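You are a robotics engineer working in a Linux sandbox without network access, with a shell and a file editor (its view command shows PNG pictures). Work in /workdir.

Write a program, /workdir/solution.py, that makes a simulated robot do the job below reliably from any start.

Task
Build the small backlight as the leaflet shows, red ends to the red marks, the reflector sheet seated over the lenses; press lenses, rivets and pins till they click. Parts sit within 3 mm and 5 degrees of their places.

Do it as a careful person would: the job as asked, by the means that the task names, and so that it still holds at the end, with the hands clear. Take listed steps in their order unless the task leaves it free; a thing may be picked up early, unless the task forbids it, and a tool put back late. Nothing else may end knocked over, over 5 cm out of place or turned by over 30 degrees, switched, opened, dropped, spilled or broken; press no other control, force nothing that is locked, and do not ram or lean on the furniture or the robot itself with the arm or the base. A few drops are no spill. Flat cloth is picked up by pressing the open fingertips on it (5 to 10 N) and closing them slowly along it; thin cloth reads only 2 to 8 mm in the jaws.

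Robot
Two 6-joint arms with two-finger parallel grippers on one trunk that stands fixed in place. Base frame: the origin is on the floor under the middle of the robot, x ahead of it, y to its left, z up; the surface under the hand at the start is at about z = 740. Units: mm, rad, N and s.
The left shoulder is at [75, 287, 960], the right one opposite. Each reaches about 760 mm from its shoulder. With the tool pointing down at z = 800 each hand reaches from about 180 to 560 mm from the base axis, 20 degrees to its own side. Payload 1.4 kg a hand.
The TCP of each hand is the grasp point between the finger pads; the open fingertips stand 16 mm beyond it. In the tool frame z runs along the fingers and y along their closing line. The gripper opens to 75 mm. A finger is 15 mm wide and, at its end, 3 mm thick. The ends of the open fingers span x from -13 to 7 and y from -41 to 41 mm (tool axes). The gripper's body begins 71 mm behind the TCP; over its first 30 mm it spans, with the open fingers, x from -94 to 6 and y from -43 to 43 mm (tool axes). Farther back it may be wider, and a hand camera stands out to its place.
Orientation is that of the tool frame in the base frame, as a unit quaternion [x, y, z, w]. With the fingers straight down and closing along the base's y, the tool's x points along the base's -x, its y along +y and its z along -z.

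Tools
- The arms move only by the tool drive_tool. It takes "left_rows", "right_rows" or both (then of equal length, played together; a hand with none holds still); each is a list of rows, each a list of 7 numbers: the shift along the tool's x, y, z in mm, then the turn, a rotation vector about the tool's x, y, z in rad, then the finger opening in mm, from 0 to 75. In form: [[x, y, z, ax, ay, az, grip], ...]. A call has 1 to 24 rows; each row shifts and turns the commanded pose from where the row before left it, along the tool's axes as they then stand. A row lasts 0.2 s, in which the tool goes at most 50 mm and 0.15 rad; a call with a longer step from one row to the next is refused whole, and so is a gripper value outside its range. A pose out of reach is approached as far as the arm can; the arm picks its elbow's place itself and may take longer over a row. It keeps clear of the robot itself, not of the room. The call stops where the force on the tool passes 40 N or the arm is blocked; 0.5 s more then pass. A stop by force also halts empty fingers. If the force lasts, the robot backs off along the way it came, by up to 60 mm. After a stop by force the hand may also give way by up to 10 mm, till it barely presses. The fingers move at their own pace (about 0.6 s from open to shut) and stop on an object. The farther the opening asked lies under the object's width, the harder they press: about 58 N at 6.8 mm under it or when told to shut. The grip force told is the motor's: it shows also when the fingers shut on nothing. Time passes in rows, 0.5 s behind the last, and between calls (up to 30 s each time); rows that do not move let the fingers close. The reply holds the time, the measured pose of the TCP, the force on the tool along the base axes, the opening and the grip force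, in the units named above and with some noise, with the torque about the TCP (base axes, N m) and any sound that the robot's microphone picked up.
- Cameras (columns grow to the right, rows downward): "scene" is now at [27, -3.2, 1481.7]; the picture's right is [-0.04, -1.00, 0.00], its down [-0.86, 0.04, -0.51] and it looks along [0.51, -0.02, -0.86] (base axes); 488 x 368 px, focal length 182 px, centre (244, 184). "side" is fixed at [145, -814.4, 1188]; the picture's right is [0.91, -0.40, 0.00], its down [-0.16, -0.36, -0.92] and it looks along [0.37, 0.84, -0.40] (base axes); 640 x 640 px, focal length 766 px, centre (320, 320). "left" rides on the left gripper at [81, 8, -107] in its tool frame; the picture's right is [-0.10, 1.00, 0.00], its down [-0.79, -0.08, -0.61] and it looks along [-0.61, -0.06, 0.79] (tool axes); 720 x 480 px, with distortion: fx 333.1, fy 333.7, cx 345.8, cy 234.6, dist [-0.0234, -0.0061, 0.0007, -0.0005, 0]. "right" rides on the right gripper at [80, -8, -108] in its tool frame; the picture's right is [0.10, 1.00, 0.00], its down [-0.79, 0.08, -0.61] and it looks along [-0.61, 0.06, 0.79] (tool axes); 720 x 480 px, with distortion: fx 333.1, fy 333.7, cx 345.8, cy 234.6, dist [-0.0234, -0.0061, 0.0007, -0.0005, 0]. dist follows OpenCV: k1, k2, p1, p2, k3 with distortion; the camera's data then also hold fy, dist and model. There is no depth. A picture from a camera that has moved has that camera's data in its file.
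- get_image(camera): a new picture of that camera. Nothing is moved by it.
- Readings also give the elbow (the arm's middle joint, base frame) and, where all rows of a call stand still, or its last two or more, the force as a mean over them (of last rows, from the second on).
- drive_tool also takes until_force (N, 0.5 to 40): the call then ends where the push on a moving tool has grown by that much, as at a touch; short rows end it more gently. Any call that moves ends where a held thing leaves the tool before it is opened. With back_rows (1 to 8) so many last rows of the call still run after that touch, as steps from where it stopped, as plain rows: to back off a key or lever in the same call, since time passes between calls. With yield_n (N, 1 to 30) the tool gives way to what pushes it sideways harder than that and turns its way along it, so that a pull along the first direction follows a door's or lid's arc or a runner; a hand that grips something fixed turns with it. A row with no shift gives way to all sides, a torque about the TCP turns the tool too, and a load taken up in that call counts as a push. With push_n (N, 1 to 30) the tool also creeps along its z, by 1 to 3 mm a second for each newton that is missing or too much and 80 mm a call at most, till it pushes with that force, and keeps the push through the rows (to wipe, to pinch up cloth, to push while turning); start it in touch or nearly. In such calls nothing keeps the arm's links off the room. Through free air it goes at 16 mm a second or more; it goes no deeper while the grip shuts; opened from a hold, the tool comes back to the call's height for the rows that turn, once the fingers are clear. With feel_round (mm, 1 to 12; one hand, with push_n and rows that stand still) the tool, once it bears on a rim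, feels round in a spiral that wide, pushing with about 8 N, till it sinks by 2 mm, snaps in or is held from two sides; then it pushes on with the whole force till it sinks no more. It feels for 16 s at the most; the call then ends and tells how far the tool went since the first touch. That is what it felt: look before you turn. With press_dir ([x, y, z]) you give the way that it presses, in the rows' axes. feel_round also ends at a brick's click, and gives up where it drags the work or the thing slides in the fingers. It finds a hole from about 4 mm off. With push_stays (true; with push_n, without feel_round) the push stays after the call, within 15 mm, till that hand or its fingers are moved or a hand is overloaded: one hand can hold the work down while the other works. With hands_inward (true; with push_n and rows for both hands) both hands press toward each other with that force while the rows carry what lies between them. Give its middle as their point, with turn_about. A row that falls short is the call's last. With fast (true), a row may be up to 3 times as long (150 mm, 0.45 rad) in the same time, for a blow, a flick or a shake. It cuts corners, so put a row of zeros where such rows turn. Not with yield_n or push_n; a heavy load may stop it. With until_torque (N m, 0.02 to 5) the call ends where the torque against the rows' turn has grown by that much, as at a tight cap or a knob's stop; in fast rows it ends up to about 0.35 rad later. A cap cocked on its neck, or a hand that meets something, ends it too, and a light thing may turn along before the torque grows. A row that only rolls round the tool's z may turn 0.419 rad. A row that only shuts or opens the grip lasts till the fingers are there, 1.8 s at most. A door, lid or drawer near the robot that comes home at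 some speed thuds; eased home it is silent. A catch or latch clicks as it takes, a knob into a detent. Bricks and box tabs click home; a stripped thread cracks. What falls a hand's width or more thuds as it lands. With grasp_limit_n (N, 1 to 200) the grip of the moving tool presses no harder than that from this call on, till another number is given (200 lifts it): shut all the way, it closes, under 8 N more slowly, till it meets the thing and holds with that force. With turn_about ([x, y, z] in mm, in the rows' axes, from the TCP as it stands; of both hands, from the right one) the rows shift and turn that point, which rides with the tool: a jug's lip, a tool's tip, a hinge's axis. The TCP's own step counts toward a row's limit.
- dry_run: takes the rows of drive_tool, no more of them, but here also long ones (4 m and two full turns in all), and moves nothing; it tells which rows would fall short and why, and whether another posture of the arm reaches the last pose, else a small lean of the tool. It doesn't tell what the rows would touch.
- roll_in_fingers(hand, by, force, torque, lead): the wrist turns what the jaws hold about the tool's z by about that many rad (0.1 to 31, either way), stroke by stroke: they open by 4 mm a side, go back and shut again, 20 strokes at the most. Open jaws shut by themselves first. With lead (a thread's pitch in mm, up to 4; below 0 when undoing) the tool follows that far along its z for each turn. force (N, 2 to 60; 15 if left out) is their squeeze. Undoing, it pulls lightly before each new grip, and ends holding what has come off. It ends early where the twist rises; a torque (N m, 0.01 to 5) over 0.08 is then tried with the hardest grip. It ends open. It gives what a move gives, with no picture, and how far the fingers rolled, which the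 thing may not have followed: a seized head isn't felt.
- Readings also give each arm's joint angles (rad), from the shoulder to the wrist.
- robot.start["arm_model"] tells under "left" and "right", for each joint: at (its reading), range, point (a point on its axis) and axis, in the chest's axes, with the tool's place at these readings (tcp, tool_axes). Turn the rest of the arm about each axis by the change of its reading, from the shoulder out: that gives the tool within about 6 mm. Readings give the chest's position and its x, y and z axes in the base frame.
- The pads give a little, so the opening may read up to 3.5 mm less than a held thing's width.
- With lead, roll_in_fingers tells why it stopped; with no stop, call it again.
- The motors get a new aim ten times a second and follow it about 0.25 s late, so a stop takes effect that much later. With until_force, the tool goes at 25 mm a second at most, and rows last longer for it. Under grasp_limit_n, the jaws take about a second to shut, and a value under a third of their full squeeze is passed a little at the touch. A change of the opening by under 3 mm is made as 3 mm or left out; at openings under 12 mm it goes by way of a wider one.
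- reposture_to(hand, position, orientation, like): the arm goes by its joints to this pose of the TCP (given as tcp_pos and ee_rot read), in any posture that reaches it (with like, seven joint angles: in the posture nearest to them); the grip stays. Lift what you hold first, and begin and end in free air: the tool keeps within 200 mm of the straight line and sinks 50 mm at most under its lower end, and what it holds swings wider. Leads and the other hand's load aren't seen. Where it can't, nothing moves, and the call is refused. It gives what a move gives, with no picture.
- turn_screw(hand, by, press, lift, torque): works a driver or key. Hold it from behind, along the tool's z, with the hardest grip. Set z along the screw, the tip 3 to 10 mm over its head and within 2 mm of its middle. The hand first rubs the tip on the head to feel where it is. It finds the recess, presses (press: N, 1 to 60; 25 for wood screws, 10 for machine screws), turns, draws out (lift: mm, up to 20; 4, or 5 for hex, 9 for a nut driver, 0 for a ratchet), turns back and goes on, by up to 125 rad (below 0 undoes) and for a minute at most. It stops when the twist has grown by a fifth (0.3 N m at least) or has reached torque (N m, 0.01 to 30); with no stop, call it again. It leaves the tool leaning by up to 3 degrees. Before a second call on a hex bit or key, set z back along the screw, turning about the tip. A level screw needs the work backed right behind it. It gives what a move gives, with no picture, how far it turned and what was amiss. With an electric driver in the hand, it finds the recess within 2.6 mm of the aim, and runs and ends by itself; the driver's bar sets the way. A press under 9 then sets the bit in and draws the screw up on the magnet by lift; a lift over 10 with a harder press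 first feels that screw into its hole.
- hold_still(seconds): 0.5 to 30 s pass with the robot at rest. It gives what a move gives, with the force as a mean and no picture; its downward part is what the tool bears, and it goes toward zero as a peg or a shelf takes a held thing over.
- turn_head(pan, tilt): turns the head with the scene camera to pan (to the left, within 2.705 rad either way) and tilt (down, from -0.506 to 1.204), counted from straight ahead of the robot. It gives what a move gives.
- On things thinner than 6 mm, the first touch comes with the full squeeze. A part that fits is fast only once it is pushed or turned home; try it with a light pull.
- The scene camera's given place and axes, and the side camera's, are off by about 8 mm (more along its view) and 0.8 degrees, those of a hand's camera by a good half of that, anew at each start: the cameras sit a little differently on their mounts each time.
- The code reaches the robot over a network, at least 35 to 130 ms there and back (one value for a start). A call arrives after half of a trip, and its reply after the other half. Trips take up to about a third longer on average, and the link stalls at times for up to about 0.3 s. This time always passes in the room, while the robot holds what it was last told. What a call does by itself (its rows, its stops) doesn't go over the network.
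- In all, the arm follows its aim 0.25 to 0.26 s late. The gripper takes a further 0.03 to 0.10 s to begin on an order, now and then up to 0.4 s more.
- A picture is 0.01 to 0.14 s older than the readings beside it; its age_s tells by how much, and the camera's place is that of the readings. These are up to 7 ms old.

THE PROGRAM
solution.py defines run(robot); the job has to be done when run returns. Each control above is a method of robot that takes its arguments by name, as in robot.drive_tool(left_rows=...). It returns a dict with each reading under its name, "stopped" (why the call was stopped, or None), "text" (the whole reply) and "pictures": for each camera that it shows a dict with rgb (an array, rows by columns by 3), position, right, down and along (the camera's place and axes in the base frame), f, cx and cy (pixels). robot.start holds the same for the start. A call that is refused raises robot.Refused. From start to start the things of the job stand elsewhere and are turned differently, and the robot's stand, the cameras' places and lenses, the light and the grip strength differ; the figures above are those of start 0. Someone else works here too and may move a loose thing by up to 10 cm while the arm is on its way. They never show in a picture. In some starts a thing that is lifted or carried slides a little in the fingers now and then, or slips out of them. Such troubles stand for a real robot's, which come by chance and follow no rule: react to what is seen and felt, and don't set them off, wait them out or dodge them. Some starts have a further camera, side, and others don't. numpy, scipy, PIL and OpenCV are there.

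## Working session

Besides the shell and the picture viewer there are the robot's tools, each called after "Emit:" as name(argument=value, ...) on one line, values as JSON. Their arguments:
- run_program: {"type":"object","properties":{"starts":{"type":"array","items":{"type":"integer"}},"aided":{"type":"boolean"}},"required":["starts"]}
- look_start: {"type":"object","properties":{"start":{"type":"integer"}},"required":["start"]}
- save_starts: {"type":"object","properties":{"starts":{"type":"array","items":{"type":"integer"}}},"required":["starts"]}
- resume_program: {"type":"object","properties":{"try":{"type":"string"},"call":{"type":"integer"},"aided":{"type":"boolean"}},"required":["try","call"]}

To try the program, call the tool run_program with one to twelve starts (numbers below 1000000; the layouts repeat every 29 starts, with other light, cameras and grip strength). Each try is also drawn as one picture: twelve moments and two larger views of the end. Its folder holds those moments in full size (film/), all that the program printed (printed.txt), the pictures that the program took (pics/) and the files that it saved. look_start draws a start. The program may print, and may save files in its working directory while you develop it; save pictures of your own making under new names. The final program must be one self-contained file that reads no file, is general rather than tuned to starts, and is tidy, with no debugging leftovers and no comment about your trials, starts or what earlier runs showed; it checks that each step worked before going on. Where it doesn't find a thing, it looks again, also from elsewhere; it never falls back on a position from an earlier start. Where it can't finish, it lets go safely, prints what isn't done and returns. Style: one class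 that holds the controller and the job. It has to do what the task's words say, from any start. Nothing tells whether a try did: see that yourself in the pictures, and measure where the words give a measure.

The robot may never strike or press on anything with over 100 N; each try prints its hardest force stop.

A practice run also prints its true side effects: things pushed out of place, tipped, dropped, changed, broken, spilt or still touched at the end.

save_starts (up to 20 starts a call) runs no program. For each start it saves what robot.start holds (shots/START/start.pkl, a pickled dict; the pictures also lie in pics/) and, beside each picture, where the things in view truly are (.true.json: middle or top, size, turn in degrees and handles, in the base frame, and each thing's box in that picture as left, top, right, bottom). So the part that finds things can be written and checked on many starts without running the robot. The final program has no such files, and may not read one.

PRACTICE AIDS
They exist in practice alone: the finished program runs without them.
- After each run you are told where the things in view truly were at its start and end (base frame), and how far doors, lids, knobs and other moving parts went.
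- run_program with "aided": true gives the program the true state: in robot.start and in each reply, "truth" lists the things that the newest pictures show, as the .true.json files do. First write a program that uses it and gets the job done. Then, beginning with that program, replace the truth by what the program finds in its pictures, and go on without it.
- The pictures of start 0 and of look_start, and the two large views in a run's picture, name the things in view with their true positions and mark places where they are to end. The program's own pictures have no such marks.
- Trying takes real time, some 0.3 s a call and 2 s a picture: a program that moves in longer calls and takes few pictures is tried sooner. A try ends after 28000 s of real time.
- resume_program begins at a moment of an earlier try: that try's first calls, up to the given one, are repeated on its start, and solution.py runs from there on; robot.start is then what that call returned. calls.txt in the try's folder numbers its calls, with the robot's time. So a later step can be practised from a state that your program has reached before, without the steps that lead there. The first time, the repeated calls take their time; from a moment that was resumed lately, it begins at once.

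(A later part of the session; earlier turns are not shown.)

Emit:
run_program(starts=[1012,1013,1014,1015,1016,1017,1018,1019,1020,1021,1022,1023], aided=false)

```text
start 1012: the program ran to its end; ended at 1509 s after 1132 calls; force stops 0; side effects: none; picture: runs/058_start1012/film.png
truly, at the start (base frame, mm): small backlight pan middle [493.0, 115.0, 759.0], turned 79.0 degrees; short backlight strip middle [454.0, -181.0, 765.0], turned 0.0 degrees; short backlight strip middle [453.0, -231.0, 765.0], turned 0.0 degrees; small reflector sheet middle [518.0, 521.0, 753.0], turned 12.0 degrees; clip-on lens middle [308.0, -287.0, 765.0], turned -90.0 degrees; clip-on lens middle [350.0, -287.0, 765.0], turned -90.0 degrees; clip-on lens middle [392.0, -287.0, 765.0], turned -90.0 degrees; clip-on lens middle [434.0, -288.0, 765.0], turned -90.0 degrees; clip-on lens middle [308.0, -337.0, 765.0], turned -90.0 degrees; clip-on lens middle [350.0, -337.0, 765.0], turned -90.0 degrees; clip-on lens middle [392.0, -337.0, 765.0], turned -90.0 degrees; clip-on lens middle [434.0, -338.0, 765.0], turned -90.0 degrees; push rivet middle [377.0, -452.0, 749.0], turned 157.0 degrees; push rivet middle [293.0, -30.0, 749.0], turned 4.0 degrees; push rivet middle [752.0, -277.0, 749.0], turned 48.0 degrees; push rivet middle [690.0, -252.0, 749.0], turned 96.0 degrees
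truly, at the end (base frame, mm): small backlight pan middle [494.0, 115.0, 759.0], turned 79.0 degrees; short backlight strip middle [528.0, 110.0, 751.0], turned 79.0 degrees; short backlight strip middle [461.0, 122.0, 751.0], turned 79.0 degrees; small reflector sheet middle [518.0, 521.0, 753.0], turned 12.0 degrees; clip-on lens middle [535.0, 144.0, 755.0], turned -31.0 degrees; clip-on lens middle [548.0, 211.0, 755.0], turned 28.0 degrees; clip-on lens middle [473.0, 16.0, 755.0], turned -14.0 degrees; clip-on lens middle [521.0, 75.0, 755.0], turned -40.0 degrees; clip-on lens middle [308.0, -337.0, 765.0], turned -90.0 degrees; clip-on lens middle [350.0, -337.0, 765.0], turned -90.0 degrees; clip-on lens middle [441.0, 21.0, 755.0], turned -42.0 degrees; clip-on lens middle [508.0, 9.0, 755.0], turned -42.0 degrees; push rivet middle [377.0, -452.0, 749.0], turned 157.0 degrees; push rivet middle [752.0, -277.0, 749.0], turned 48.0 degrees; push rivet middle [690.0, -252.0, 749.0], turned 96.0 degrees; support pin middle [518.0, -288.0, 761.0], turned -105.0 degrees
Setback: stopped in row 6 (right hand): the held thing left the tool; the commanded pose is now the measured one
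Setback: a lens does not get to its place
Setback: a lens does not get to its place
Setback: a lens does not get to its place
Stopped because a lens does not get to its place. Not fitted: 3 x lens, 1 x sheet, 4 x rivet, 4 x pin

start 1013: the program ran to its end; ended at 1039 s after 667 calls; force stops 0; side effects: none; picture: runs/058_start1013/film.png
truly, at the start (base frame, mm): small backlight pan middle [404.0, 115.0, 759.0], turned -176.0 degrees; short backlight strip middle [405.0, -123.0, 765.0], turned 0.0 degrees; short backlight strip middle [405.0, -173.0, 765.0], turned 0.0 degrees; small reflector sheet middle [432.0, 434.0, 753.0], turned 23.0 degrees; clip-on lens middle [260.0, -230.0, 765.0], turned -90.0 degrees; clip-on lens middle [302.0, -230.0, 765.0], turned -90.0 degrees; clip-on lens middle [344.0, -230.0, 765.0], turned -90.0 degrees; clip-on lens middle [386.0, -230.0, 765.0], turned -90.0 degrees; clip-on lens middle [260.0, -280.0, 765.0], turned -90.0 degrees; clip-on lens middle [302.0, -280.0, 765.0], turned -90.0 degrees; clip-on lens middle [344.0, -280.0, 765.0], turned -90.0 degrees; clip-on lens middle [386.0, -280.0, 765.0], turned -90.0 degrees; push rivet middle [663.0, -371.0, 749.0], turned 124.0 degrees; push rivet middle [416.0, -45.0, 749.0], turned 97.0 degrees; push rivet middle [426.0, -375.0, 749.0], turned 171.0 degrees; push rivet middle [668.0, -279.0, 749.0], turned -165.0 degrees
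truly, at the end (base frame, mm): small backlight pan middle [404.0, 116.0, 759.0], turned -176.0 degrees; short backlight strip middle [405.0, 81.0, 751.0], turned -176.0 degrees; short backlight strip middle [401.0, 149.0, 751.0], turned -176.0 degrees; small reflector sheet middle [404.0, 117.0, 764.0], turned 4.0 degrees; clip-on lens middle [508.0, 89.0, 755.0], turned -44.0 degrees; clip-on lens middle [503.0, 157.0, 755.0], turned -46.0 degrees; clip-on lens middle [370.0, 79.0, 755.0], turned -46.0 degrees; clip-on lens middle [440.0, 84.0, 755.0], turned -46.0 degrees; clip-on lens middle [298.0, 141.0, 755.0], turned -65.0 degrees; clip-on lens middle [303.0, 74.0, 755.0], turned -37.0 degrees; clip-on lens middle [366.0, 147.0, 755.0], turned -47.0 degrees; clip-on lens middle [436.0, 152.0, 755.0], turned 14.0 degrees; push rivet middle [329.0, 169.0, 753.0], turned -162.0 degrees; push rivet middle [477.0, 62.0, 753.0], turned 115.0 degrees; push rivet middle [337.0, 52.0, 753.0], turned -103.0 degrees; push rivet middle [468.0, 179.0, 753.0], turned -111.0 degrees
The backlight is built.

start 1014: the program ran to its end; ended at 1128 s after 723 calls; force stops 0; side effects: none; picture: runs/058_start1014/film.png
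truly, at the start (base frame, mm): small backlight pan middle [477.0, 230.0, 759.0], turned -90.0 degrees; short backlight strip middle [455.0, -23.0, 765.0], turned 0.0 degrees; short backlight strip middle [455.0, -73.0, 765.0], turned 0.0 degrees; small reflector sheet middle [488.0, 633.0, 753.0], turned 21.0 degrees; clip-on lens middle [310.0, -130.0, 765.0], turned -90.0 degrees; clip-on lens middle [352.0, -130.0, 765.0], turned -90.0 degrees; clip-on lens middle [394.0, -130.0, 765.0], turned -90.0 degrees; clip-on lens middle [436.0, -130.0, 765.0], turned -90.0 degrees; clip-on lens middle [310.0, -180.0, 765.0], turned -90.0 degrees; clip-on lens middle [352.0, -180.0, 765.0], turned -90.0 degrees; clip-on lens middle [394.0, -180.0, 765.0], turned -90.0 degrees; clip-on lens middle [436.0, -180.0, 765.0], turned -90.0 degrees; push rivet middle [321.0, 146.0, 749.0], turned 170.0 degrees; push rivet middle [564.0, -249.0, 747.0], turned -125.0 degrees; push rivet middle [356.0, -294.0, 749.0], turned -57.0 degrees; push rivet middle [324.0, 77.0, 749.0], turned 144.0 degrees
truly, at the end (base frame, mm): small backlight pan middle [477.0, 230.0, 759.0], turned -90.0 degrees; short backlight strip middle [511.0, 228.0, 751.0], turned -90.0 degrees; short backlight strip middle [444.0, 228.0, 751.0], turned -90.0 degrees; small reflector sheet middle [477.0, 230.0, 764.0], turned -90.0 degrees; clip-on lens middle [512.0, 125.0, 755.0], turned -50.0 degrees; clip-on lens middle [512.0, 193.0, 755.0], turned -39.0 degrees; clip-on lens middle [511.0, 331.0, 755.0], turned -39.0 degrees; clip-on lens middle [444.0, 193.0, 755.0], turned -50.0 degrees; clip-on lens middle [511.0, 263.0, 755.0], turned -30.0 degrees; clip-on lens middle [444.0, 125.0, 755.0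], turned -50.0 degrees; clip-on lens middle [443.0, 263.0, 755.0], turned -29.0 degrees; clip-on lens middle [443.0, 331.0, 755.0], turned -29.0 degrees; push rivet middle [536.0, 299.0, 753.0], turned -160.0 degrees; push rivet middle [418.0, 298.0, 753.0], turned 75.0 degrees; push rivet middle [419.0, 158.0, 753.0], turned 60.0 degrees; push rivet middle [537.0, 159.0, 753.0], turned 164.0 degrees
Setback: the pin is not where it was
The backlight is built.

start 1015: the program ran to its end; ended at 2969 s after 1130 calls; force stops 0; side effects: none; picture: runs/058_start1015/film.png
truly, at the start (base frame, mm): small backlight pan middle [487.0, 126.0, 759.0], turned -87.0 degrees; short backlight strip middle [455.0, -123.0, 765.0], turned 0.0 degrees; short backlight strip middle [455.0, -173.0, 765.0], turned 0.0 degrees; small reflector sheet middle [473.0, 517.0, 753.0], turned 159.0 degrees; clip-on lens middle [310.0, -230.0, 765.0], turned -90.0 degrees; clip-on lens middle [352.0, -230.0, 765.0], turned -90.0 degrees; clip-on lens middle [394.0, -230.0, 765.0], turned -90.0 degrees; clip-on lens middle [436.0, -230.0, 765.0], turned -90.0 degrees; clip-on lens middle [310.0, -280.0, 765.0], turned -90.0 degrees; clip-on lens middle [352.0, -280.0, 765.0], turned -90.0 degrees; clip-on lens middle [394.0, -280.0, 765.0], turned -90.0 degrees; clip-on lens middle [436.0, -280.0, 765.0], turned -90.0 degrees; push rivet middle [641.0, 73.0, 749.0], turned -132.0 degrees; push rivet middle [682.0, -120.0, 749.0], turned 154.0 degrees; push rivet middle [341.0, -365.0, 749.0], turned 163.0 degrees; push rivet middle [756.0, -175.0, 749.0], turned -159.0 degrees
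truly, at the end (base frame, mm): small backlight pan middle [487.0, 126.0, 759.0], turned -87.0 degrees; short backlight strip middle [520.0, 126.0, 751.0], turned -87.0 degrees; short backlight strip middle [453.0, 122.0, 751.0], turned -86.0 degrees; small reflector sheet middle [486.0, 124.0, 765.0], turned 93.0 degrees; clip-on lens middle [522.0, 91.0, 755.0], turned -47.0 degrees; clip-on lens middle [519.0, 161.0, 755.0], turned -36.0 degrees; clip-on lens middle [515.0, 229.0, 755.0], turned -20.0 degrees; clip-on lens middle [526.0, 24.0, 755.0], turned -58.0 degrees; clip-on lens middle [447.0, 225.0, 755.0], turned -25.0 degrees; clip-on lens middle [451.0, 157.0, 755.0], turned -106.0 degrees; clip-on lens middle [456.0, 87.0, 755.0], turned -57.0 degrees; clip-on lens middle [460.0, 20.0, 755.0], turned -56.0 degrees; push rivet middle [638.0, -3.0, 749.0], turned 111.0 degrees; push rivet middle [542.0, 198.0, 753.0], turned -167.0 degrees; push rivet middle [550.0, 58.0, 753.0], turned 143.0 degrees; push rivet middle [432.0, 51.0, 753.0], turned -95.0 degrees
Setback: the rivet is not where it was
Setback: out of the right arm's reach
Setback: out of the right arm's reach
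Setback: the rivet is not where it was
Setback: no hand can bring a rivet to its place
Setback: the rivet did not come into the jaws
Setback: the rivet has turned in the fingers
Setback: the rivet is not where it was
Setback: no hand can bring a rivet to its place
Setback: no hand can bring a rivet to its place
Setback: no hand can bring a rivet to its place
Setback: no hand can bring a rivet to its place
Setback: no hand can bring a rivet to its place
Setback: no hand can bring a rivet to its place
Setback: no hand can bring a rivet to its place
Setback: no hand can bring a rivet to its place
Setback: no hand can bring a rivet to its place
Setback: no hand can bring a rivet to its place
Setback: no hand can bring a rivet to its place
Setback: no hand can bring a rivet to its place
Setback: no hand can bring a rivet to its place
Setback: no hand can bring a rivet to its place
Setback: no hand can bring a rivet to its place
Setback: no hand can bring a rivet to its place
Setback: no hand can bring a rivet to its place
Setback: no hand can bring a rivet to its place
Setback: no hand can bring a rivet to its place
Setback: no hand can bring a rivet to its place
Setback: no hand can bring a rivet to its place
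Stopped because no hand can bring a rivet to its place. Not fitted: 1 x rivet, 4 x pin

start 1016: the program ran to its end; ended at 1109 s after 723 calls; force stops 0; side effects: none; picture: runs/058_start1016/film.png
truly, at the start (base frame, mm): small backlight pan middle [468.0, 233.0, 759.0], turned -89.0 degrees; short backlight strip middle [447.0, 4.0, 765.0], turned 0.0 degrees; short backlight strip middle [447.0, -46.0, 765.0], turned 0.0 degrees; small reflector sheet middle [466.0, 597.0, 753.0], turned -170.0 degrees; clip-on lens middle [302.0, -103.0, 765.0], turned -90.0 degrees; clip-on lens middle [344.0, -103.0, 765.0], turned -90.0 degrees; clip-on lens middle [386.0, -103.0, 765.0], turned -90.0 degrees; clip-on lens middle [428.0, -103.0, 765.0], turned -90.0 degrees; clip-on lens middle [302.0, -153.0, 765.0], turned -90.0 degrees; clip-on lens middle [344.0, -153.0, 765.0], turned -90.0 degrees; clip-on lens middle [386.0, -153.0, 765.0], turned -90.0 degrees; clip-on lens middle [428.0, -153.0, 765.0], turned -90.0 degrees; push rivet middle [650.0, 83.0, 749.0], turned -95.0 degrees; push rivet middle [616.0, -313.0, 749.0], turned 56.0 degrees; push rivet middle [607.0, 245.0, 749.0], turned -161.0 degrees; push rivet middle [640.0, 146.0, 749.0], turned 34.0 degrees
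truly, at the end (base frame, mm): small backlight pan middle [468.0, 232.0, 759.0], turned -89.0 degrees; short backlight strip middle [502.0, 232.0, 751.0], turned -89.0 degrees; short backlight strip middle [434.0, 231.0, 751.0], turned -89.0 degrees; small reflector sheet middle [467.0, 232.0, 764.0], turned 91.0 degrees; clip-on lens middle [504.0, 129.0, 755.0], turned -49.0 degrees; clip-on lens middle [502.0, 197.0, 755.0], turned -48.0 degrees; clip-on lens middle [500.0, 335.0, 755.0], turned -38.0 degrees; clip-on lens middle [434.0, 196.0, 755.0], turned -59.0 degrees; clip-on lens middle [501.0, 267.0, 755.0], turned -28.0 degrees; clip-on lens middle [435.0, 128.0, 755.0], turned -59.0 degrees; clip-on lens middle [433.0, 266.0, 755.0], turned -29.0 degrees; clip-on lens middle [432.0, 334.0, 755.0], turned -38.0 degrees; push rivet middle [525.0, 302.0, 753.0], turned -74.0 degrees; push rivet middle [410.0, 160.0, 753.0], turned 105.0 degrees; push rivet middle [407.0, 300.0, 753.0], turned -130.0 degrees; push rivet middle [528.0, 162.0, 753.0], turned 1.0 degrees
The backlight is built.

start 1017: the program ran to its end; ended at 1081 s after 690 calls; force stops 0; side effects: none; picture: runs/058_start1017/film.png
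truly, at the start (base frame, mm): small backlight pan middle [488.0, 88.0, 759.0], turned 77.0 degrees; short backlight strip middle [466.0, -178.0, 765.0], turned -1.0 degrees; short backlight strip middle [466.0, -228.0, 765.0], turned -1.0 degrees; small reflector sheet middle [436.0, 425.0, 753.0], turned 180.0 degrees; clip-on lens middle [320.0, -283.0, 765.0], turned -91.0 degrees; clip-on lens middle [362.0, -284.0, 765.0], turned -91.0 degrees; clip-on lens middle [404.0, -284.0, 765.0], turned -91.0 degrees; clip-on lens middle [446.0, -285.0, 765.0], turned -91.0 degrees; clip-on lens middle [320.0, -333.0, 765.0], turned -91.0 degrees; clip-on lens middle [362.0, -334.0, 765.0], turned -91.0 degrees; clip-on lens middle [404.0, -334.0, 765.0], turned -91.0 degrees; clip-on lens middle [446.0, -335.0, 765.0], turned -91.0 degrees; push rivet middle [721.0, -308.0, 749.0], turned -89.0 degrees; push rivet middle [674.0, -403.0, 749.0], turned 33.0 degrees; push rivet middle [762.0, -208.0, 749.0], turned 161.0 degrees; push rivet middle [625.0, -414.0, 747.0], turned 17.0 degrees
truly, at the end (base frame, mm): small backlight pan middle [488.0, 88.0, 759.0], turned 77.0 degrees; short backlight strip middle [522.0, 82.0, 751.0], turned 77.0 degrees; short backlight strip middle [455.0, 96.0, 751.0], turned 77.0 degrees; small reflector sheet middle [487.0, 90.0, 764.0], turned 77.0 degrees; clip-on lens middle [545.0, 182.0, 755.0], turned -32.0 degrees; clip-on lens middle [463.0, 130.0, 755.0], turned -23.0 degrees; clip-on lens middle [529.0, 116.0, 755.0], turned -12.0 degrees; clip-on lens middle [498.0, -19.0, 755.0], turned -63.0 degrees; clip-on lens middle [478.0, 197.0, 755.0], turned 57.0 degrees; clip-on lens middle [447.0, 62.0, 755.0], turned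 -42.0 degrees; clip-on lens middle [432.0, -4.0, 755.0], turned -41.0 degrees; clip-on lens middle [514.0, 47.0, 755.0], turned -43.0 degrees; push rivet middle [561.0, 144.0, 753.0], turned -41.0 degrees; push rivet middle [530.0, 8.0, 753.0], turned 58.0 degrees; push rivet middle [446.0, 170.0, 753.0], turned -31.0 degrees; push rivet middle [415.0, 34.0, 753.0], turned 91.0 degrees
The backlight is built.

start 1018: the program ran to its end; ended at 1134 s after 693 calls; force stops 0; side effects: none; picture: runs/058_start1018/film.png
truly, at the start (base frame, mm): small backlight pan middle [522.0, 128.0, 759.0], turned -91.0 degrees; short backlight strip middle [505.0, -123.0, 765.0], turned 0.0 degrees; short backlight strip middle [505.0, -173.0, 765.0], turned 0.0 degrees; small reflector sheet middle [504.0, 531.0, 753.0], turned 128.0 degrees; clip-on lens middle [360.0, -230.0, 765.0], turned -90.0 degrees; clip-on lens middle [402.0, -230.0, 765.0], turned -90.0 degrees; clip-on lens middle [444.0, -230.0, 765.0], turned -90.0 degrees; clip-on lens middle [486.0, -230.0, 765.0], turned -90.0 degrees; clip-on lens middle [360.0, -280.0, 765.0], turned -90.0 degrees; clip-on lens middle [402.0, -280.0, 765.0], turned -90.0 degrees; clip-on lens middle [444.0, -280.0, 765.0], turned -90.0 degrees; clip-on lens middle [486.0, -280.0, 765.0], turned -90.0 degrees; push rivet middle [630.0, -363.0, 749.0], turned -46.0 degrees; push rivet middle [354.0, -14.0, 749.0], turned -8.0 degrees; push rivet middle [705.0, -311.0, 749.0], turned -113.0 degrees; push rivet middle [724.0, 181.0, 749.0], turned 165.0 degrees
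truly, at the end (base frame, mm): small backlight pan middle [522.0, 128.0, 759.0], turned -91.0 degrees; short backlight strip middle [556.0, 127.0, 751.0], turned -91.0 degrees; short backlight strip middle [488.0, 127.0, 751.0], turned -91.0 degrees; small reflector sheet middle [521.0, 128.0, 764.0], turned 89.0 degrees; clip-on lens middle [555.0, 92.0, 755.0], turned -40.0 degrees; clip-on lens middle [557.0, 161.0, 755.0], turned -41.0 degrees; clip-on lens middle [559.0, 229.0, 755.0], turned 39.0 degrees; clip-on lens middle [554.0, 24.0, 755.0], turned -63.0 degrees; clip-on lens middle [491.0, 230.0, 755.0], turned -29.0 degrees; clip-on lens middle [489.0, 162.0, 755.0], turned -41.0 degrees; clip-on lens middle [488.0, 92.0, 755.0], turned -52.0 degrees; clip-on lens middle [486.0, 24.0, 755.0], turned -50.0 degrees; push rivet middle [461.0, 58.0, 753.0], turned 32.0 degrees; push rivet middle [579.0, 56.0, 753.0], turned 22.0 degrees; push rivet middle [465.0, 198.0, 753.0], turned -29.0 degrees; push rivet middle [583.0, 196.0, 753.0], turned -146.0 degrees
Setback: the strip is not where it was
The backlight is built.

start 1019: the program ran to its end; ended at 1169 s after 730 calls; force stops 0; side effects: none; picture: runs/058_start1019/film.png
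truly, at the start (base frame, mm): small backlight pan middle [500.0, 187.0, 759.0], turned -90.0 degrees; short backlight strip middle [514.0, -78.0, 765.0], turned 1.0 degrees; short backlight strip middle [515.0, -128.0, 765.0], turned 1.0 degrees; small reflector sheet middle [508.0, 552.0, 753.0], turned -4.0 degrees; clip-on lens middle [370.0, -187.0, 765.0], turned -89.0 degrees; clip-on lens middle [412.0, -187.0, 765.0], turned -89.0 degrees; clip-on lens middle [454.0, -186.0, 765.0], turned -89.0 degrees; clip-on lens middle [496.0, -185.0, 765.0], turned -89.0 degrees; clip-on lens middle [371.0, -237.0, 765.0], turned -89.0 degrees; clip-on lens middle [413.0, -237.0, 765.0], turned -89.0 degrees; clip-on lens middle [455.0, -236.0, 765.0], turned -89.0 degrees; clip-on lens middle [497.0, -235.0, 765.0], turned -89.0 degrees; push rivet middle [352.0, -8.0, 749.0], turned 53.0 degrees; push rivet middle [464.0, -296.0, 749.0], turned -23.0 degrees; push rivet middle [767.0, -123.0, 749.0], turned -1.0 degrees; push rivet middle [432.0, -30.0, 749.0], turned -83.0 degrees
truly, at the end (base frame, mm): small backlight pan middle [500.0, 187.0, 759.0], turned -90.0 degrees; short backlight strip middle [534.0, 185.0, 751.0], turned -90.0 degrees; short backlight strip middle [466.0, 185.0, 751.0], turned -90.0 degrees; small reflector sheet middle [498.0, 186.0, 764.0], turned -90.0 degrees; clip-on lens middle [534.0, 82.0, 755.0], turned -60.0 degrees; clip-on lens middle [534.0, 150.0, 755.0], turned -50.0 degrees; clip-on lens middle [534.0, 288.0, 755.0], turned -40.0 degrees; clip-on lens middle [465.0, 82.0, 755.0], turned -61.0 degrees; clip-on lens middle [534.0, 220.0, 755.0], turned -40.0 degrees; clip-on lens middle [466.0, 220.0, 755.0],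 turned -40.0 degrees; clip-on lens middle [467.0, 288.0, 755.0], turned 40.0 degrees; clip-on lens middle [466.0, 150.0, 755.0], turned -61.0 degrees; push rivet middle [558.0, 115.0, 753.0], turned 83.0 degrees; push rivet middle [440.0, 116.0, 753.0], turned 30.0 degrees; push rivet middle [441.0, 256.0, 753.0], turned -52.0 degrees; push rivet middle [559.0, 255.0, 753.0], turned -61.0 degrees
Setback: the pin does not lie as it seemed to
Setback: the pin does not lie as it seemed to
Setback: the pin does not lie as it seemed to
Setback: the pin does not lie as it seemed to
The backlight is built.

start 1020: the program ran to its end; ended at 900 s after 591 calls; force stops 0; side effects: none; picture: runs/058_start1020/film.png
truly, at the start (base frame, mm): small backlight pan middle [433.0, 212.0, 759.0], turned -94.0 degrees; short backlight strip middle [405.0, -23.0, 765.0], turned 0.0 degrees; short backlight strip middle [405.0, -73.0, 765.0], turned 0.0 degrees; small reflector sheet middle [446.0, 579.0, 753.0], turned 3.0 degrees; clip-on lens middle [260.0, -130.0, 765.0], turned -90.0 degrees; clip-on lens middle [302.0, -130.0, 765.0], turned -90.0 degrees; clip-on lens middle [344.0, -130.0, 765.0], turned -90.0 degrees; clip-on lens middle [386.0, -130.0, 765.0], turned -90.0 degrees; clip-on lens middle [260.0, -180.0, 765.0], turned -90.0 degrees; clip-on lens middle [302.0, -180.0, 765.0], turned -90.0 degrees; clip-on lens middle [344.0, -180.0, 765.0], turned -90.0 degrees; clip-on lens middle [386.0, -180.0, 765.0], turned -90.0 degrees; push rivet middle [471.0, -316.0, 749.0], turned -41.0 degrees; push rivet middle [534.0, -245.0, 749.0], turned -17.0 degrees; push rivet middle [632.0, 3.0, 749.0], turned 136.0 degrees; push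 rivet middle [306.0, -254.0, 749.0], turned 78.0 degrees
truly, at the end (base frame, mm): small backlight pan middle [433.0, 212.0, 759.0], turned -94.0 degrees; short backlight strip middle [466.0, 208.0, 751.0], turned -94.0 degrees; short backlight strip middle [399.0, 213.0, 751.0], turned -94.0 degrees; small reflector sheet middle [431.0, 211.0, 764.0], turned -94.0 degrees; clip-on lens middle [459.0, 105.0, 755.0], turned -42.0 degrees; clip-on lens middle [464.0, 173.0, 755.0], turned -45.0 degrees; clip-on lens middle [473.0, 311.0, 755.0], turned -33.0 degrees; clip-on lens middle [392.0, 110.0, 755.0], turned -84.0 degrees; clip-on lens middle [468.0, 243.0, 755.0], turned -23.0 degrees; clip-on lens middle [397.0, 178.0, 755.0], turned -54.0 degrees; clip-on lens middle [405.0, 315.0, 755.0], turned -33.0 degrees; clip-on lens middle [401.0, 247.0, 755.0], turned -33.0 degrees; push rivet middle [378.0, 284.0, 753.0], turned 84.0 degrees; push rivet middle [369.0, 144.0, 753.0], turned 50.0 degrees; push rivet middle [496.0, 277.0, 753.0], turned 133.0 degrees; push rivet middle [487.0, 137.0, 753.0], turned 126.0 degrees
The backlight is built.

start 1021: the program ran to its end; ended at 1278 s after 812 calls; force stops 1, the hardest at 40 N; side effects: none; picture: runs/058_start1021/film.png
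truly, at the start (base frame, mm): small backlight pan middle [481.0, 178.0, 759.0], turned -94.0 degrees; short backlight strip middle [455.0, -123.0, 765.0], turned 0.0 degrees; short backlight strip middle [455.0, -173.0, 765.0], turned 0.0 degrees; small reflector sheet middle [517.0, 552.0, 753.0], turned 24.0 degrees; clip-on lens middle [310.0, -230.0, 765.0], turned -90.0 degrees; clip-on lens middle [352.0, -230.0, 765.0], turned -90.0 degrees; clip-on lens middle [394.0, -230.0, 765.0], turned -90.0 degrees; clip-on lens middle [436.0, -230.0, 765.0], turned -90.0 degrees; clip-on lens middle [310.0, -280.0, 765.0], turned -90.0 degrees; clip-on lens middle [352.0, -280.0, 765.0], turned -90.0 degrees; clip-on lens middle [394.0, -280.0, 765.0], turned -90.0 degrees; clip-on lens middle [436.0, -280.0, 765.0], turned -90.0 degrees; push rivet middle [425.0, -62.0, 749.0], turned 3.0 degrees; push rivet middle [481.0, -279.0, 752.0], turned -92.0 degrees; push rivet middle [701.0, -360.0, 749.0], turned -60.0 degrees; push rivet middle [631.0, -73.0, 749.0], turned -76.0 degrees
truly, at the end (base frame, mm): small backlight pan middle [482.0, 178.0, 759.0], turned -94.0 degrees; short backlight strip middle [515.0, 175.0, 751.0], turned -94.0 degrees; short backlight strip middle [447.0, 178.0, 751.0], turned -94.0 degrees; small reflector sheet middle [482.0, 178.0, 764.0], turned -94.0 degrees; clip-on lens middle [508.0, 72.0, 755.0], turned -35.0 degrees; clip-on lens middle [513.0, 140.0, 755.0], turned -44.0 degrees; clip-on lens middle [518.0, 210.0, 755.0], turned -44.0 degrees; clip-on lens middle [440.0, 75.0, 755.0], turned -64.0 degrees; clip-on lens middle [522.0, 277.0, 755.0], turned -14.0 degrees; clip-on lens middle [449.0, 213.0, 755.0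], turned -44.0 degrees; clip-on lens middle [454.0, 281.0, 755.0], turned 36.0 degrees; clip-on lens middle [445.0, 143.0, 755.0], turned -65.0 degrees; push rivet middle [536.0, 103.0, 753.0], turned 24.0 degrees; push rivet middle [545.0, 243.0, 753.0], turned -5.0 degrees; push rivet middle [427.0, 250.0, 753.0], turned -14.0 degrees; push rivet middle [418.0, 110.0, 753.0], turned -14.0 degrees
Setback: the rivet has slipped
Setback: the pin did not come into the jaws
The backlight is built.

start 1022: the program ran to its end; ended at 22 s after 10 calls; force stops 0; side effects: none; picture: runs/058_start1022/film.png
truly, at the start (base frame, mm): small backlight pan middle [523.0, 289.0, 759.0], turned -89.0 degrees; short backlight strip middle [505.0, 27.0, 765.0], turned 0.0 degrees; short backlight strip middle [505.0, -23.0, 765.0], turned 0.0 degrees; small reflector sheet middle [506.0, 698.0, 753.0], turned -67.0 degrees; clip-on lens middle [360.0, -80.0, 765.0], turned -90.0 degrees; clip-on lens middle [402.0, -80.0, 765.0], turned -90.0 degrees; clip-on lens middle [444.0, -80.0, 765.0], turned -90.0 degrees; clip-on lens middle [486.0, -80.0, 765.0], turned -90.0 degrees; clip-on lens middle [360.0, -130.0, 765.0], turned -90.0 degrees; clip-on lens middle [402.0, -130.0, 765.0], turned -90.0 degrees; clip-on lens middle [444.0, -130.0, 765.0], turned -90.0 degrees; clip-on lens middle [486.0, -130.0, 765.0], turned -90.0 degrees; push rivet middle [456.0, -219.0, 749.0], turned -152.0 degrees; push rivet middle [762.0, -116.0, 749.0], turned 11.0 degrees; push rivet middle [661.0, 273.0, 749.0], turned -129.0 degrees; push rivet middle [532.0, 73.0, 749.0], turned 114.0 degrees
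truly, at the end (base frame, mm): small backlight pan middle [523.0, 289.0, 759.0], turned -89.0 degrees; short backlight strip middle [505.0, 27.0, 765.0], turned 0.0 degrees; short backlight strip middle [505.0, -23.0, 765.0], turned 0.0 degrees; small reflector sheet middle [506.0, 698.0, 753.0], turned -67.0 degrees; clip-on lens middle [360.0, -80.0, 765.0], turned -90.0 degrees; clip-on lens middle [402.0, -80.0, 765.0], turned -90.0 degrees; clip-on lens middle [444.0, -80.0, 765.0], turned -90.0 degrees; clip-on lens middle [486.0, -80.0, 765.0], turned -90.0 degrees; clip-on lens middle [360.0, -130.0, 765.0], turned -90.0 degrees; clip-on lens middle [402.0, -130.0, 765.0], turned -90.0 degrees; clip-on lens middle [444.0, -130.0, 765.0], turned -90.0 degrees; clip-on lens middle [486.0, -130.0, 765.0], turned -90.0 degrees; push rivet middle [456.0, -219.0, 749.0], turned -152.0 degrees; push rivet middle [762.0, -116.0, 749.0], turned 11.0 degrees; push rivet middle [661.0, 273.0, 749.0], turned -129.0 degrees; push rivet middle [532.0, 73.0, 749.0], turned 114.0 degrees
Stopped because the sheet is not to be found. Not fitted: 2 x strip, 8 x lens, 1 x sheet, 4 x rivet, 4 x pin

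start 1023: the program ran to its end; ended at 953 s after 620 calls; force stops 0; side effects: none; picture: runs/058_start1023/film.png
truly, at the start (base frame, mm): small backlight pan middle [442.0, 243.0, 759.0], turned -87.0 degrees; short backlight strip middle [455.0, -23.0, 765.0], turned 0.0 degrees; short backlight strip middle [455.0, -73.0, 765.0], turned 0.0 degrees; small reflector sheet middle [470.0, 602.0, 753.0], turned -4.0 degrees; clip-on lens middle [310.0, -130.0, 765.0], turned -90.0 degrees; clip-on lens middle [352.0, -130.0, 765.0], turned -90.0 degrees; clip-on lens middle [394.0, -130.0, 765.0], turned -90.0 degrees; clip-on lens middle [436.0, -130.0, 765.0], turned -90.0 degrees; clip-on lens middle [310.0, -180.0, 765.0], turned -90.0 degrees; clip-on lens middle [352.0, -180.0, 765.0], turned -90.0 degrees; clip-on lens middle [394.0, -180.0, 765.0], turned -90.0 degrees; clip-on lens middle [436.0, -180.0, 765.0], turned -90.0 degrees; push rivet middle [496.0, -290.0, 749.0], turned 36.0 degrees; push rivet middle [575.0, -235.0, 749.0], turned 108.0 degrees; push rivet middle [583.0, 121.0, 749.0], turned 87.0 degrees; push rivet middle [646.0, 176.0, 749.0], turned 122.0 degrees
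truly, at the end (base frame, mm): small backlight pan middle [442.0, 243.0, 759.0], turned -87.0 degrees; short backlight strip middle [476.0, 243.0, 751.0], turned -87.0 degrees; short backlight strip middle [408.0, 241.0, 751.0], turned -87.0 degrees; small reflector sheet middle [444.0, 241.0, 764.0], turned -87.0 degrees; clip-on lens middle [481.0, 140.0, 755.0], turned -47.0 degrees; clip-on lens middle [478.0, 208.0, 755.0], turned -37.0 degrees; clip-on lens middle [471.0, 346.0, 755.0], turned -38.0 degrees; clip-on lens middle [413.0, 138.0, 755.0], turned -66.0 degrees; clip-on lens middle [475.0, 278.0, 755.0], turned -27.0 degrees; clip-on lens middle [410.0, 206.0, 755.0], turned -48.0 degrees; clip-on lens middle [407.0, 276.0, 755.0], turned -37.0 degrees; clip-on lens middle [404.0, 343.0, 755.0], turned -28.0 degrees; push rivet middle [380.0, 309.0, 753.0], turned 137.0 degrees; push rivet middle [387.0, 169.0, 753.0], turned 140.0 degrees; push rivet middle [498.0, 314.0, 753.0], turned 138.0 degrees; push rivet middle [505.0, 175.0, 753.0], turned 114.0 degrees
The backlight is built.
```

```bash
cd /workdir; ls runs/058_start1022/pics; cat src/50_find*; cat mont.py; python3 - <<'E'
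import glob,cv2,numpy as np
f=sorted(glob.glob('/workdir/runs/058_start1022/pics/*scene.png'))
ims=[cv2.imread(x) for x in f[-3:]]
cv2.imwrite('/workdir/tmp/m.png',np.hstack(ims))
E
```

```text
000_left.json
000_left.png
000_right.json
000_right.png
000_scene.json
000_scene.png
000_side.json
000_side.png
004_scene.json
004_scene.png
007_left.json
007_left.png
011_scene.json
011_scene.png
013_scene.json
013_scene.png
    # ----------------------------------------------- finding the large things

    def top_view(self, view, image, height):
        """An image of a view drawn on the map, as if all in it lay at this height."""
        return self.sample(image, self.project(view, np.dstack([MAP_CELLS, np.full(MAP_SHAPE, height)])))

    @staticmethod
    def materials(view):
        """For each material, an image that is 1 where the picture has its colour; the table shows the colour cast."""
        red, green, blue = np.moveaxis(np.log(cv2.GaussianBlur(view.rgb, (0, 0), 0.7) + 10), -1, 0)
        greenish = (2 * green - red - blue > 0.28) & (np.abs(red - blue) < 0.4)
        cast = (np.median((red - blue)[greenish]) + 0.03) / 2 if greenish.mean() > 0.02 else 0
        red, blue = red - cast, blue + cast
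        table = (green - red > 0.1) & (green - blue > 0.08)
        light = green - (np.median(green[table]) if table.mean() > 0.01 else 4.8)
        plain = (np.abs(red - blue - 0.06) < 0.25) & ~table
        found = {"table": table, "white": plain & (light > 0.45), "grey": plain & (light <= 0.45),
                 "black": light < np.where(plain, -0.15, -0.7),
                 "wood": (red - green > 0.05) & (green - blue > 0.22),
                 "red": np.clip(5 * (red - green - np.abs(green - blue) - 0.12), 0, 1)}
        return {name: mask.astype(np.float32) for name, mask in {**found, "light": ~found["black"]}.items()}

    def shows_sheet(self, view, sheet):
        """Whether the picture is evenly white where the sheet should be; the pan has holes at the same places."""
        pixels = self.project(view, apply(self.pose_of(sheet), self.body("sheet") * [0.93, 0.85, 0.8]))
        images = view.free, self.materials(view)["white"], view.rgb[..., 1]
        free, white, light = (self.sample(image, pixels) for image in images)
        return np.sum(free * white * (light > 0.7 * np.percentile(light * free, 95))) >= 0.6 * free.sum()

    def shows_reversed(self, view, strip):
        """Whether the picture has a strip's red end where its white end should be."""
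        pixels = self.project(view, apply(self.pose_of(strip), [RED_BAND, RED_BAND * [-1, 1, 1]]))
        materials = self.materials(view)
        redness = self.sample(view.free * (2 * materials["red"] - materials["white"]), pixels).mean(1)
        return redness[1] > redness[0] + 0.6

    def cover(self, view, things, margin):
        """1 where the picture shows one of these things or is within `margin` pixels of one."""
        covered = np.zeros(view.rgb.shape[:2], np.float32)
        for thing in things:
            points = apply(self.pose_of(thing), self.body(thing.kind))
            points = points[apply(inverse(view.camera), points)[:, 2] > 20]
            if len(points):
                cv2.fillConvexPoly(covered, cv2.convexHull(self.project(view, points).round().astype(np.int32)), 1)
        return ndimage.maximum_filter(covered, 2 * margin + 1)

    def overview(self):
        """The head's picture of the table, with both arms out of the way."""
        self.make_room_for(None)
        view = optics_of(self.robot.get_image(camera="scene")["pictures"]["scene"])
        view.camera, view.free = self.head_error @ view.camera, np.ones(view.rgb.shape[:2], np.float32)
        green = ndimage.binary_opening(self.top_view(view, self.materials(view)["table"], TABLE) > 0.5, iterations=8)
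        if not green.any():
            raise Setback("the table is not in sight")
        hull = cv2.convexHull(np.argwhere(green)[:, ::-1].astype(np.int32))
        self.table = cv2.fillConvexPoly(np.zeros(MAP_SHAPE, np.uint8), hull, 1) > 0
        return view

    def map_fixtures(self, view):
        """What else hides the table, like the leaflet, is taken to stand tall; the next tables hold low things."""
        explained = self.materials(view)["table"] + self.cover(view, self.things, 4)
        hidden = ndimage.binary_opening(self.table & (self.top_view(view, explained, TABLE) < 0.5), np.ones((25, 25)))
        rise = ndimage.maximum_filter1d(np.minimum(4 * MAP_CELL * np.cumsum(hidden, 0), 500), 21, 1)
        neighbours = ~ndimage.maximum_filter(self.table, 41) & self.table.any(1, keepdims=True)
        self.fixtures = np.maximum(TABLE_AND_STAND, TABLE + np.maximum(rise, 80 * neighbours)).astype(np.float32)

    def locate(self, view, kind):
        """Rough poses that a large thing may have in the overview, the likeliest first; its red end is at -x."""
        material, height, gaps = LOOKS[kind]
        materials = self.materials(view)
        fill, red = (self.top_view(view, materials[name], TABLE + height) for name in (material, "red"))
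        fill = ndimage.uniform_filter(ndimage.grey_closing(np.maximum(fill, red), gaps), 3)[::2, ::2]
        offsets = np.moveaxis(np.mgrid[-58:59, -58:59], 0, -1) * 2 * MAP_CELL
        headings, merits = np.arange(0, 180, 2) * DEG, []
        for heading in headings:
            outside = (np.abs(offsets @ turn(z=heading)[:2, :2]) - HALF_SIZE[kind]).max(-1)
            inner, ring = outside < 0, (outside >= 0) & (outside < 16)
            merits.append(cv2.filter2D(fill, -1, inner / inner.sum() - ring / ring.sum()) * self.table[::2, ::2])
        merits, poses = np.array(merits), []
        while merits.max() > 0.35 and len(poses) < 3:
            k, row, column = np.unravel_index(merits.argmax(), merits.shape)
            pose = shift(*MAP_CELLS[2 * row, 2 * column], TABLE) @ turn(z=headings[k])
            local = (MAP_CELLS - pose[:2, 3]) @ pose[:2, :2]
            near = np.all(np.abs(local) < np.add(HALF_SIZE[kind], 8), -1)
            poses.append(pose @ turn(z=np.pi * (np.sum(red * near * local[..., 0]) > 0)))
            merits[:, near[::2, ::2]] = 0
        return poses

    # ------------------------------------------------ finding the round parts

    @staticmethod
    def lying(kind, heading, tilt):
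        """The pose of a round part that is tilted on level ground, with its middle over the origin."""
        pose = turn(y=tilt * DEG) @ shift(z=-MIDDLE[kind])
        section = np.insert(PROFILES[kind], 1, 0, axis=1)
        return turn(z=heading * DEG) @ shift(z=-apply(pose, section)[:, 2].min()) @ pose

    def postures(self, kind):
        """The ways in which a round part can rest, the upright one first."""
        return [self.lying(kind, heading, tilt) for tilt in TILTS[kind]
                for heading in range(0, 360, 15 if tilt % 180 else 360)]

    def blobs(self, view, allowed, any_colour=False):
        """The pixels of the small spots that stand out from their ground."""
        materials = self.materials(view)
        layers = np.dstack([view.free * allowed, materials["black"] + materials["white"] + materials["grey"]])
        allowed, plain = np.moveaxis(cv2.blur(self.top_view(view, layers.clip(0, 1), TABLE + 12), (4, 4)), -1, 0)
        colour = self.top_view(view, view.rgb, TABLE + 12).astype(np.uint8)
        contrast = np.log(colour + np.float32(10)) - np.log(cv2.medianBlur(colour, 23) + np.float32(10))
        on_sheet = self.footprint(*self.all_of("sheet"), -20)
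        tint = 6 * (contrast[..., 1] - contrast[..., 2]) * on_sheet
        contrast = length(cv2.GaussianBlur(np.dstack([contrast, tint]), (0, 0), 2))
        down, mixed, across = (ndimage.gaussian_filter(contrast, 1.5, order=(2 - k, k)) for k in range(3))
        round_one = down * across - mixed ** 2 > 0.12 * (down + across) ** 2
        open_ground = (allowed > 0.9) & self.table & (self.fixtures == TABLE)
        merit = contrast * round_one * (any_colour | on_sheet | (plain > 0.5)) * open_ground
        cells = MAP_CELLS[(merit > 0.22) & (merit == ndimage.maximum_filter(merit, 9))]
        return self.project(view, np.insert(cells, 2, TABLE + 12, axis=1))

    def specks(self, view):
        """The points at which the overview shows a small spot on the table, the most isolated first."""
        bare = ndimage.uniform_filter(self.top_view(view, self.materials(view)["table"], TABLE + 12), 25)
        spots = self.blobs(view, 1 - self.cover(view, self.things, 1), any_colour=True)
        points = np.reshape([self.point_at(view, pixel, TABLE + 12) for pixel in spots], (-1, 3))
        shares = self.on_map(bare, points)
        return points[np.argsort(-shares)][:np.sum(shares > 0.78)]

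    def lens_spots(self, view, around, within):
        """The pixels near a point at which a lens may lie on a large thing; it hardly stands out there."""
        trays = np.any([self.footprint(thing) for thing in self.all_of(*TRAYS)], 0)
        for cell in MAP_CELLS[::12, ::12][(trays & (length(MAP_CELLS - around[:2]) < within))[::12, ::12]]:
            pose = shift(*cell, TABLE + PAN_RAILS)
            aside, merit = self.search_outline(view, "lens", pose, 14 * self.scale_at(view, pose))
            if merit > 0.55:
                yield self.project(view, apply(pose, MIDDLE["lens"] * UP)) + aside

    @staticmethod
    def scale_at(view, pose):
        """Pixels to the millimetre."""
        return view.focal[0] / length((pose - view.camera)[:3, 3])

    def levels_under(self, view, pixel, ground):
        """The heights of the level surfaces on which a round part may rest that shows at this pixel."""
        levels = TABLE + np.array([0, PAN_RAILS, BOARD_TOP, BOARD_BARS])
        points = self.point_at(view, np.tile(pixel, (len(levels), 1)), levels + 9)
        heights = self.on_map(ground, points[:, None] + 0.7 * self.body("lens"))
        return levels[np.mean(np.abs(heights - levels[:, None]) < 0.5, 1) > 0.15]

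    def best_posture(self, views, pixel, level, kinds, materials):
        """Which of these parts in which posture looks most like what shows near a pixel of the first view."""
        offers, view = [], views[0]
        for kind in kinds:
            sunk = [shift(z=-9)] * int(kind != "lens" and level > TABLE)
            for number, posture in enumerate(self.postures(kind) + sunk):
                height = apply(posture, MIDDLE[kind] * UP)[2]
                pose = shift(*self.point_at(view, pixel, level + height)[0] - height * UP) @ posture
                aside, merit = self.search_outline(view, kind, pose, 8 * self.scale_at(view, pose))
                pose = shift(*self.point_at(view, pixel + aside, level + height)[0] - height * UP) @ posture
                merits = [merit] + [self.search_outline(other, kind, pose, 3 * self.scale_at(other, pose))[1]
                                    for other in views[1:]]
                core = self.project(view, apply(pose, MIDDLE[kind] * UP + CORE * (1 + (kind == "lens") * (1 - UP))))
                right_colour = sum(self.sample(materials[name], core).mean() for name in SHOWING[kind].never) < 0.2
                offers.append(Record(kind=kind, pose=pose, middle=apply(pose, MIDDLE[kind] * UP),
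                                     merit=np.mean(merits) * right_colour + SHOWING[kind].start * (number == 0)))
        return max(offers, key=lambda offer: offer.merit)
import sys, cv2, numpy as np
def mont(ims, cols, labels=None):
    h=max(i.shape[0] for i in ims); w=max(i.shape[1] for i in ims)
    rows=(len(ims)+cols-1)//cols
    out=np.zeros((rows*h,cols*w,3),np.uint8)
    for k,i in enumerate(ims):
        r,c=divmod(k,cols)
        out[r*h:r*h+i.shape[0],c*w:c*w+i.shape[1]]=i
        if labels: cv2.putText(out,str(labels[k]),(c*w+4,r*h+16),0,0.55,(0,255,255),2)
    return out
```

View /workdir/tmp/m.png

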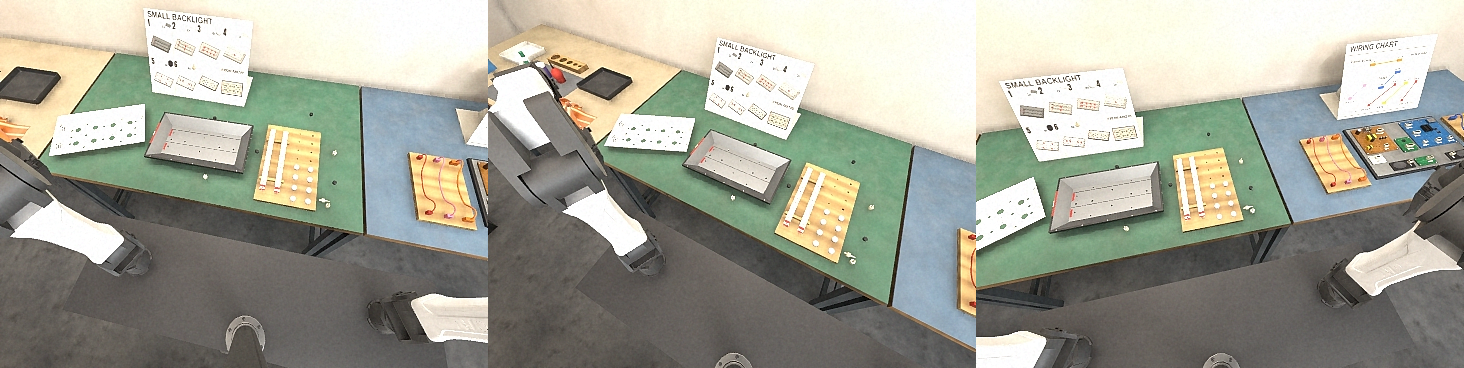

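```bash
cd /workdir && python3 - <<'E'
import glob,cv2,numpy as np,json,os
def L(r): return sorted(glob.glob(f'/workdir/runs/058_start{r}/pics/*.png'),key=lambda x:int(os.path.basename(x).split('_')[0]))
def M(fs,name,w=480,h=320,c=4):
    ims=[]
    for x in fs:
        im=cv2.resize(cv2.imread(x),(w,h),interpolation=cv2.INTER_AREA); cv2.putText(im,os.path.basename(x)[:-4],(5,20),0,0.6,(0,0,255),2); ims.append(im)
    while len(ims)%c: ims.append(ims[0]*0)
    cv2.imwrite(f'/workdir/tmp/{name}.png',np.vstack([np.hstack(ims[i:i+c]) for i in range(0,len(ims),c)]))
a=L(1012); print(len(a),' '.join(os.path.basename(x)[:-4].replace('_left','l').replace('_right','r').replace('_scene','S') for x in a[:150]))
k=[i for i,x in enumerate(a) if 'scene' in x]; print(k)
M(a[k[-3]-3:k[-3]+1]+a[k[-2]-4:k[-2]],'m2')
a=L(1015); print(len(a)); M(a[-8:],'m3')
E
```

```text
181 000S 000l 000r 000_side 004S 007l 009l 012l 014l 017l 019l 023r 026r 028r 031r 033r 036r 038r 042S 045r 047r 050r 052r 056l 059l 063r 066r 068r 071r 075l 077l 080l 082l 085l 087l 091r 093r 096r 098r 100r 107r 110r 112r 114r 127l 130r 132r 139r 141r 154l 157r 159r 165r 174l 176l 181l 183l 196r 198r 204r 214l 216l 221l 223l 234l 236l 241l 248l 250l 257l 259l 270l 272l 278l 286l 288l 294l 296l 309r 311r 316r 326l 328l 333l 335l 348r 350r 358S 359S 361r 363r 365r 367r 376r 378r 390r 408r 428r 437r 446l 448l 453l 455l 467l 484l 500l 510l 517l 519l 524l 526l 539l 560l 579l 588l 596l 598l 603l 605l 613l 629l 652l 664S 666l 673l 675l 680l 682l 694l 716l 738l 746l 754l 756l 764l 766l 776l 795l 814l 825l 832l 834l 840l 842l 852l 871l 889l 898l 906S 908l
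[0, 4, 18, 87, 88, 122, 148]
343
```

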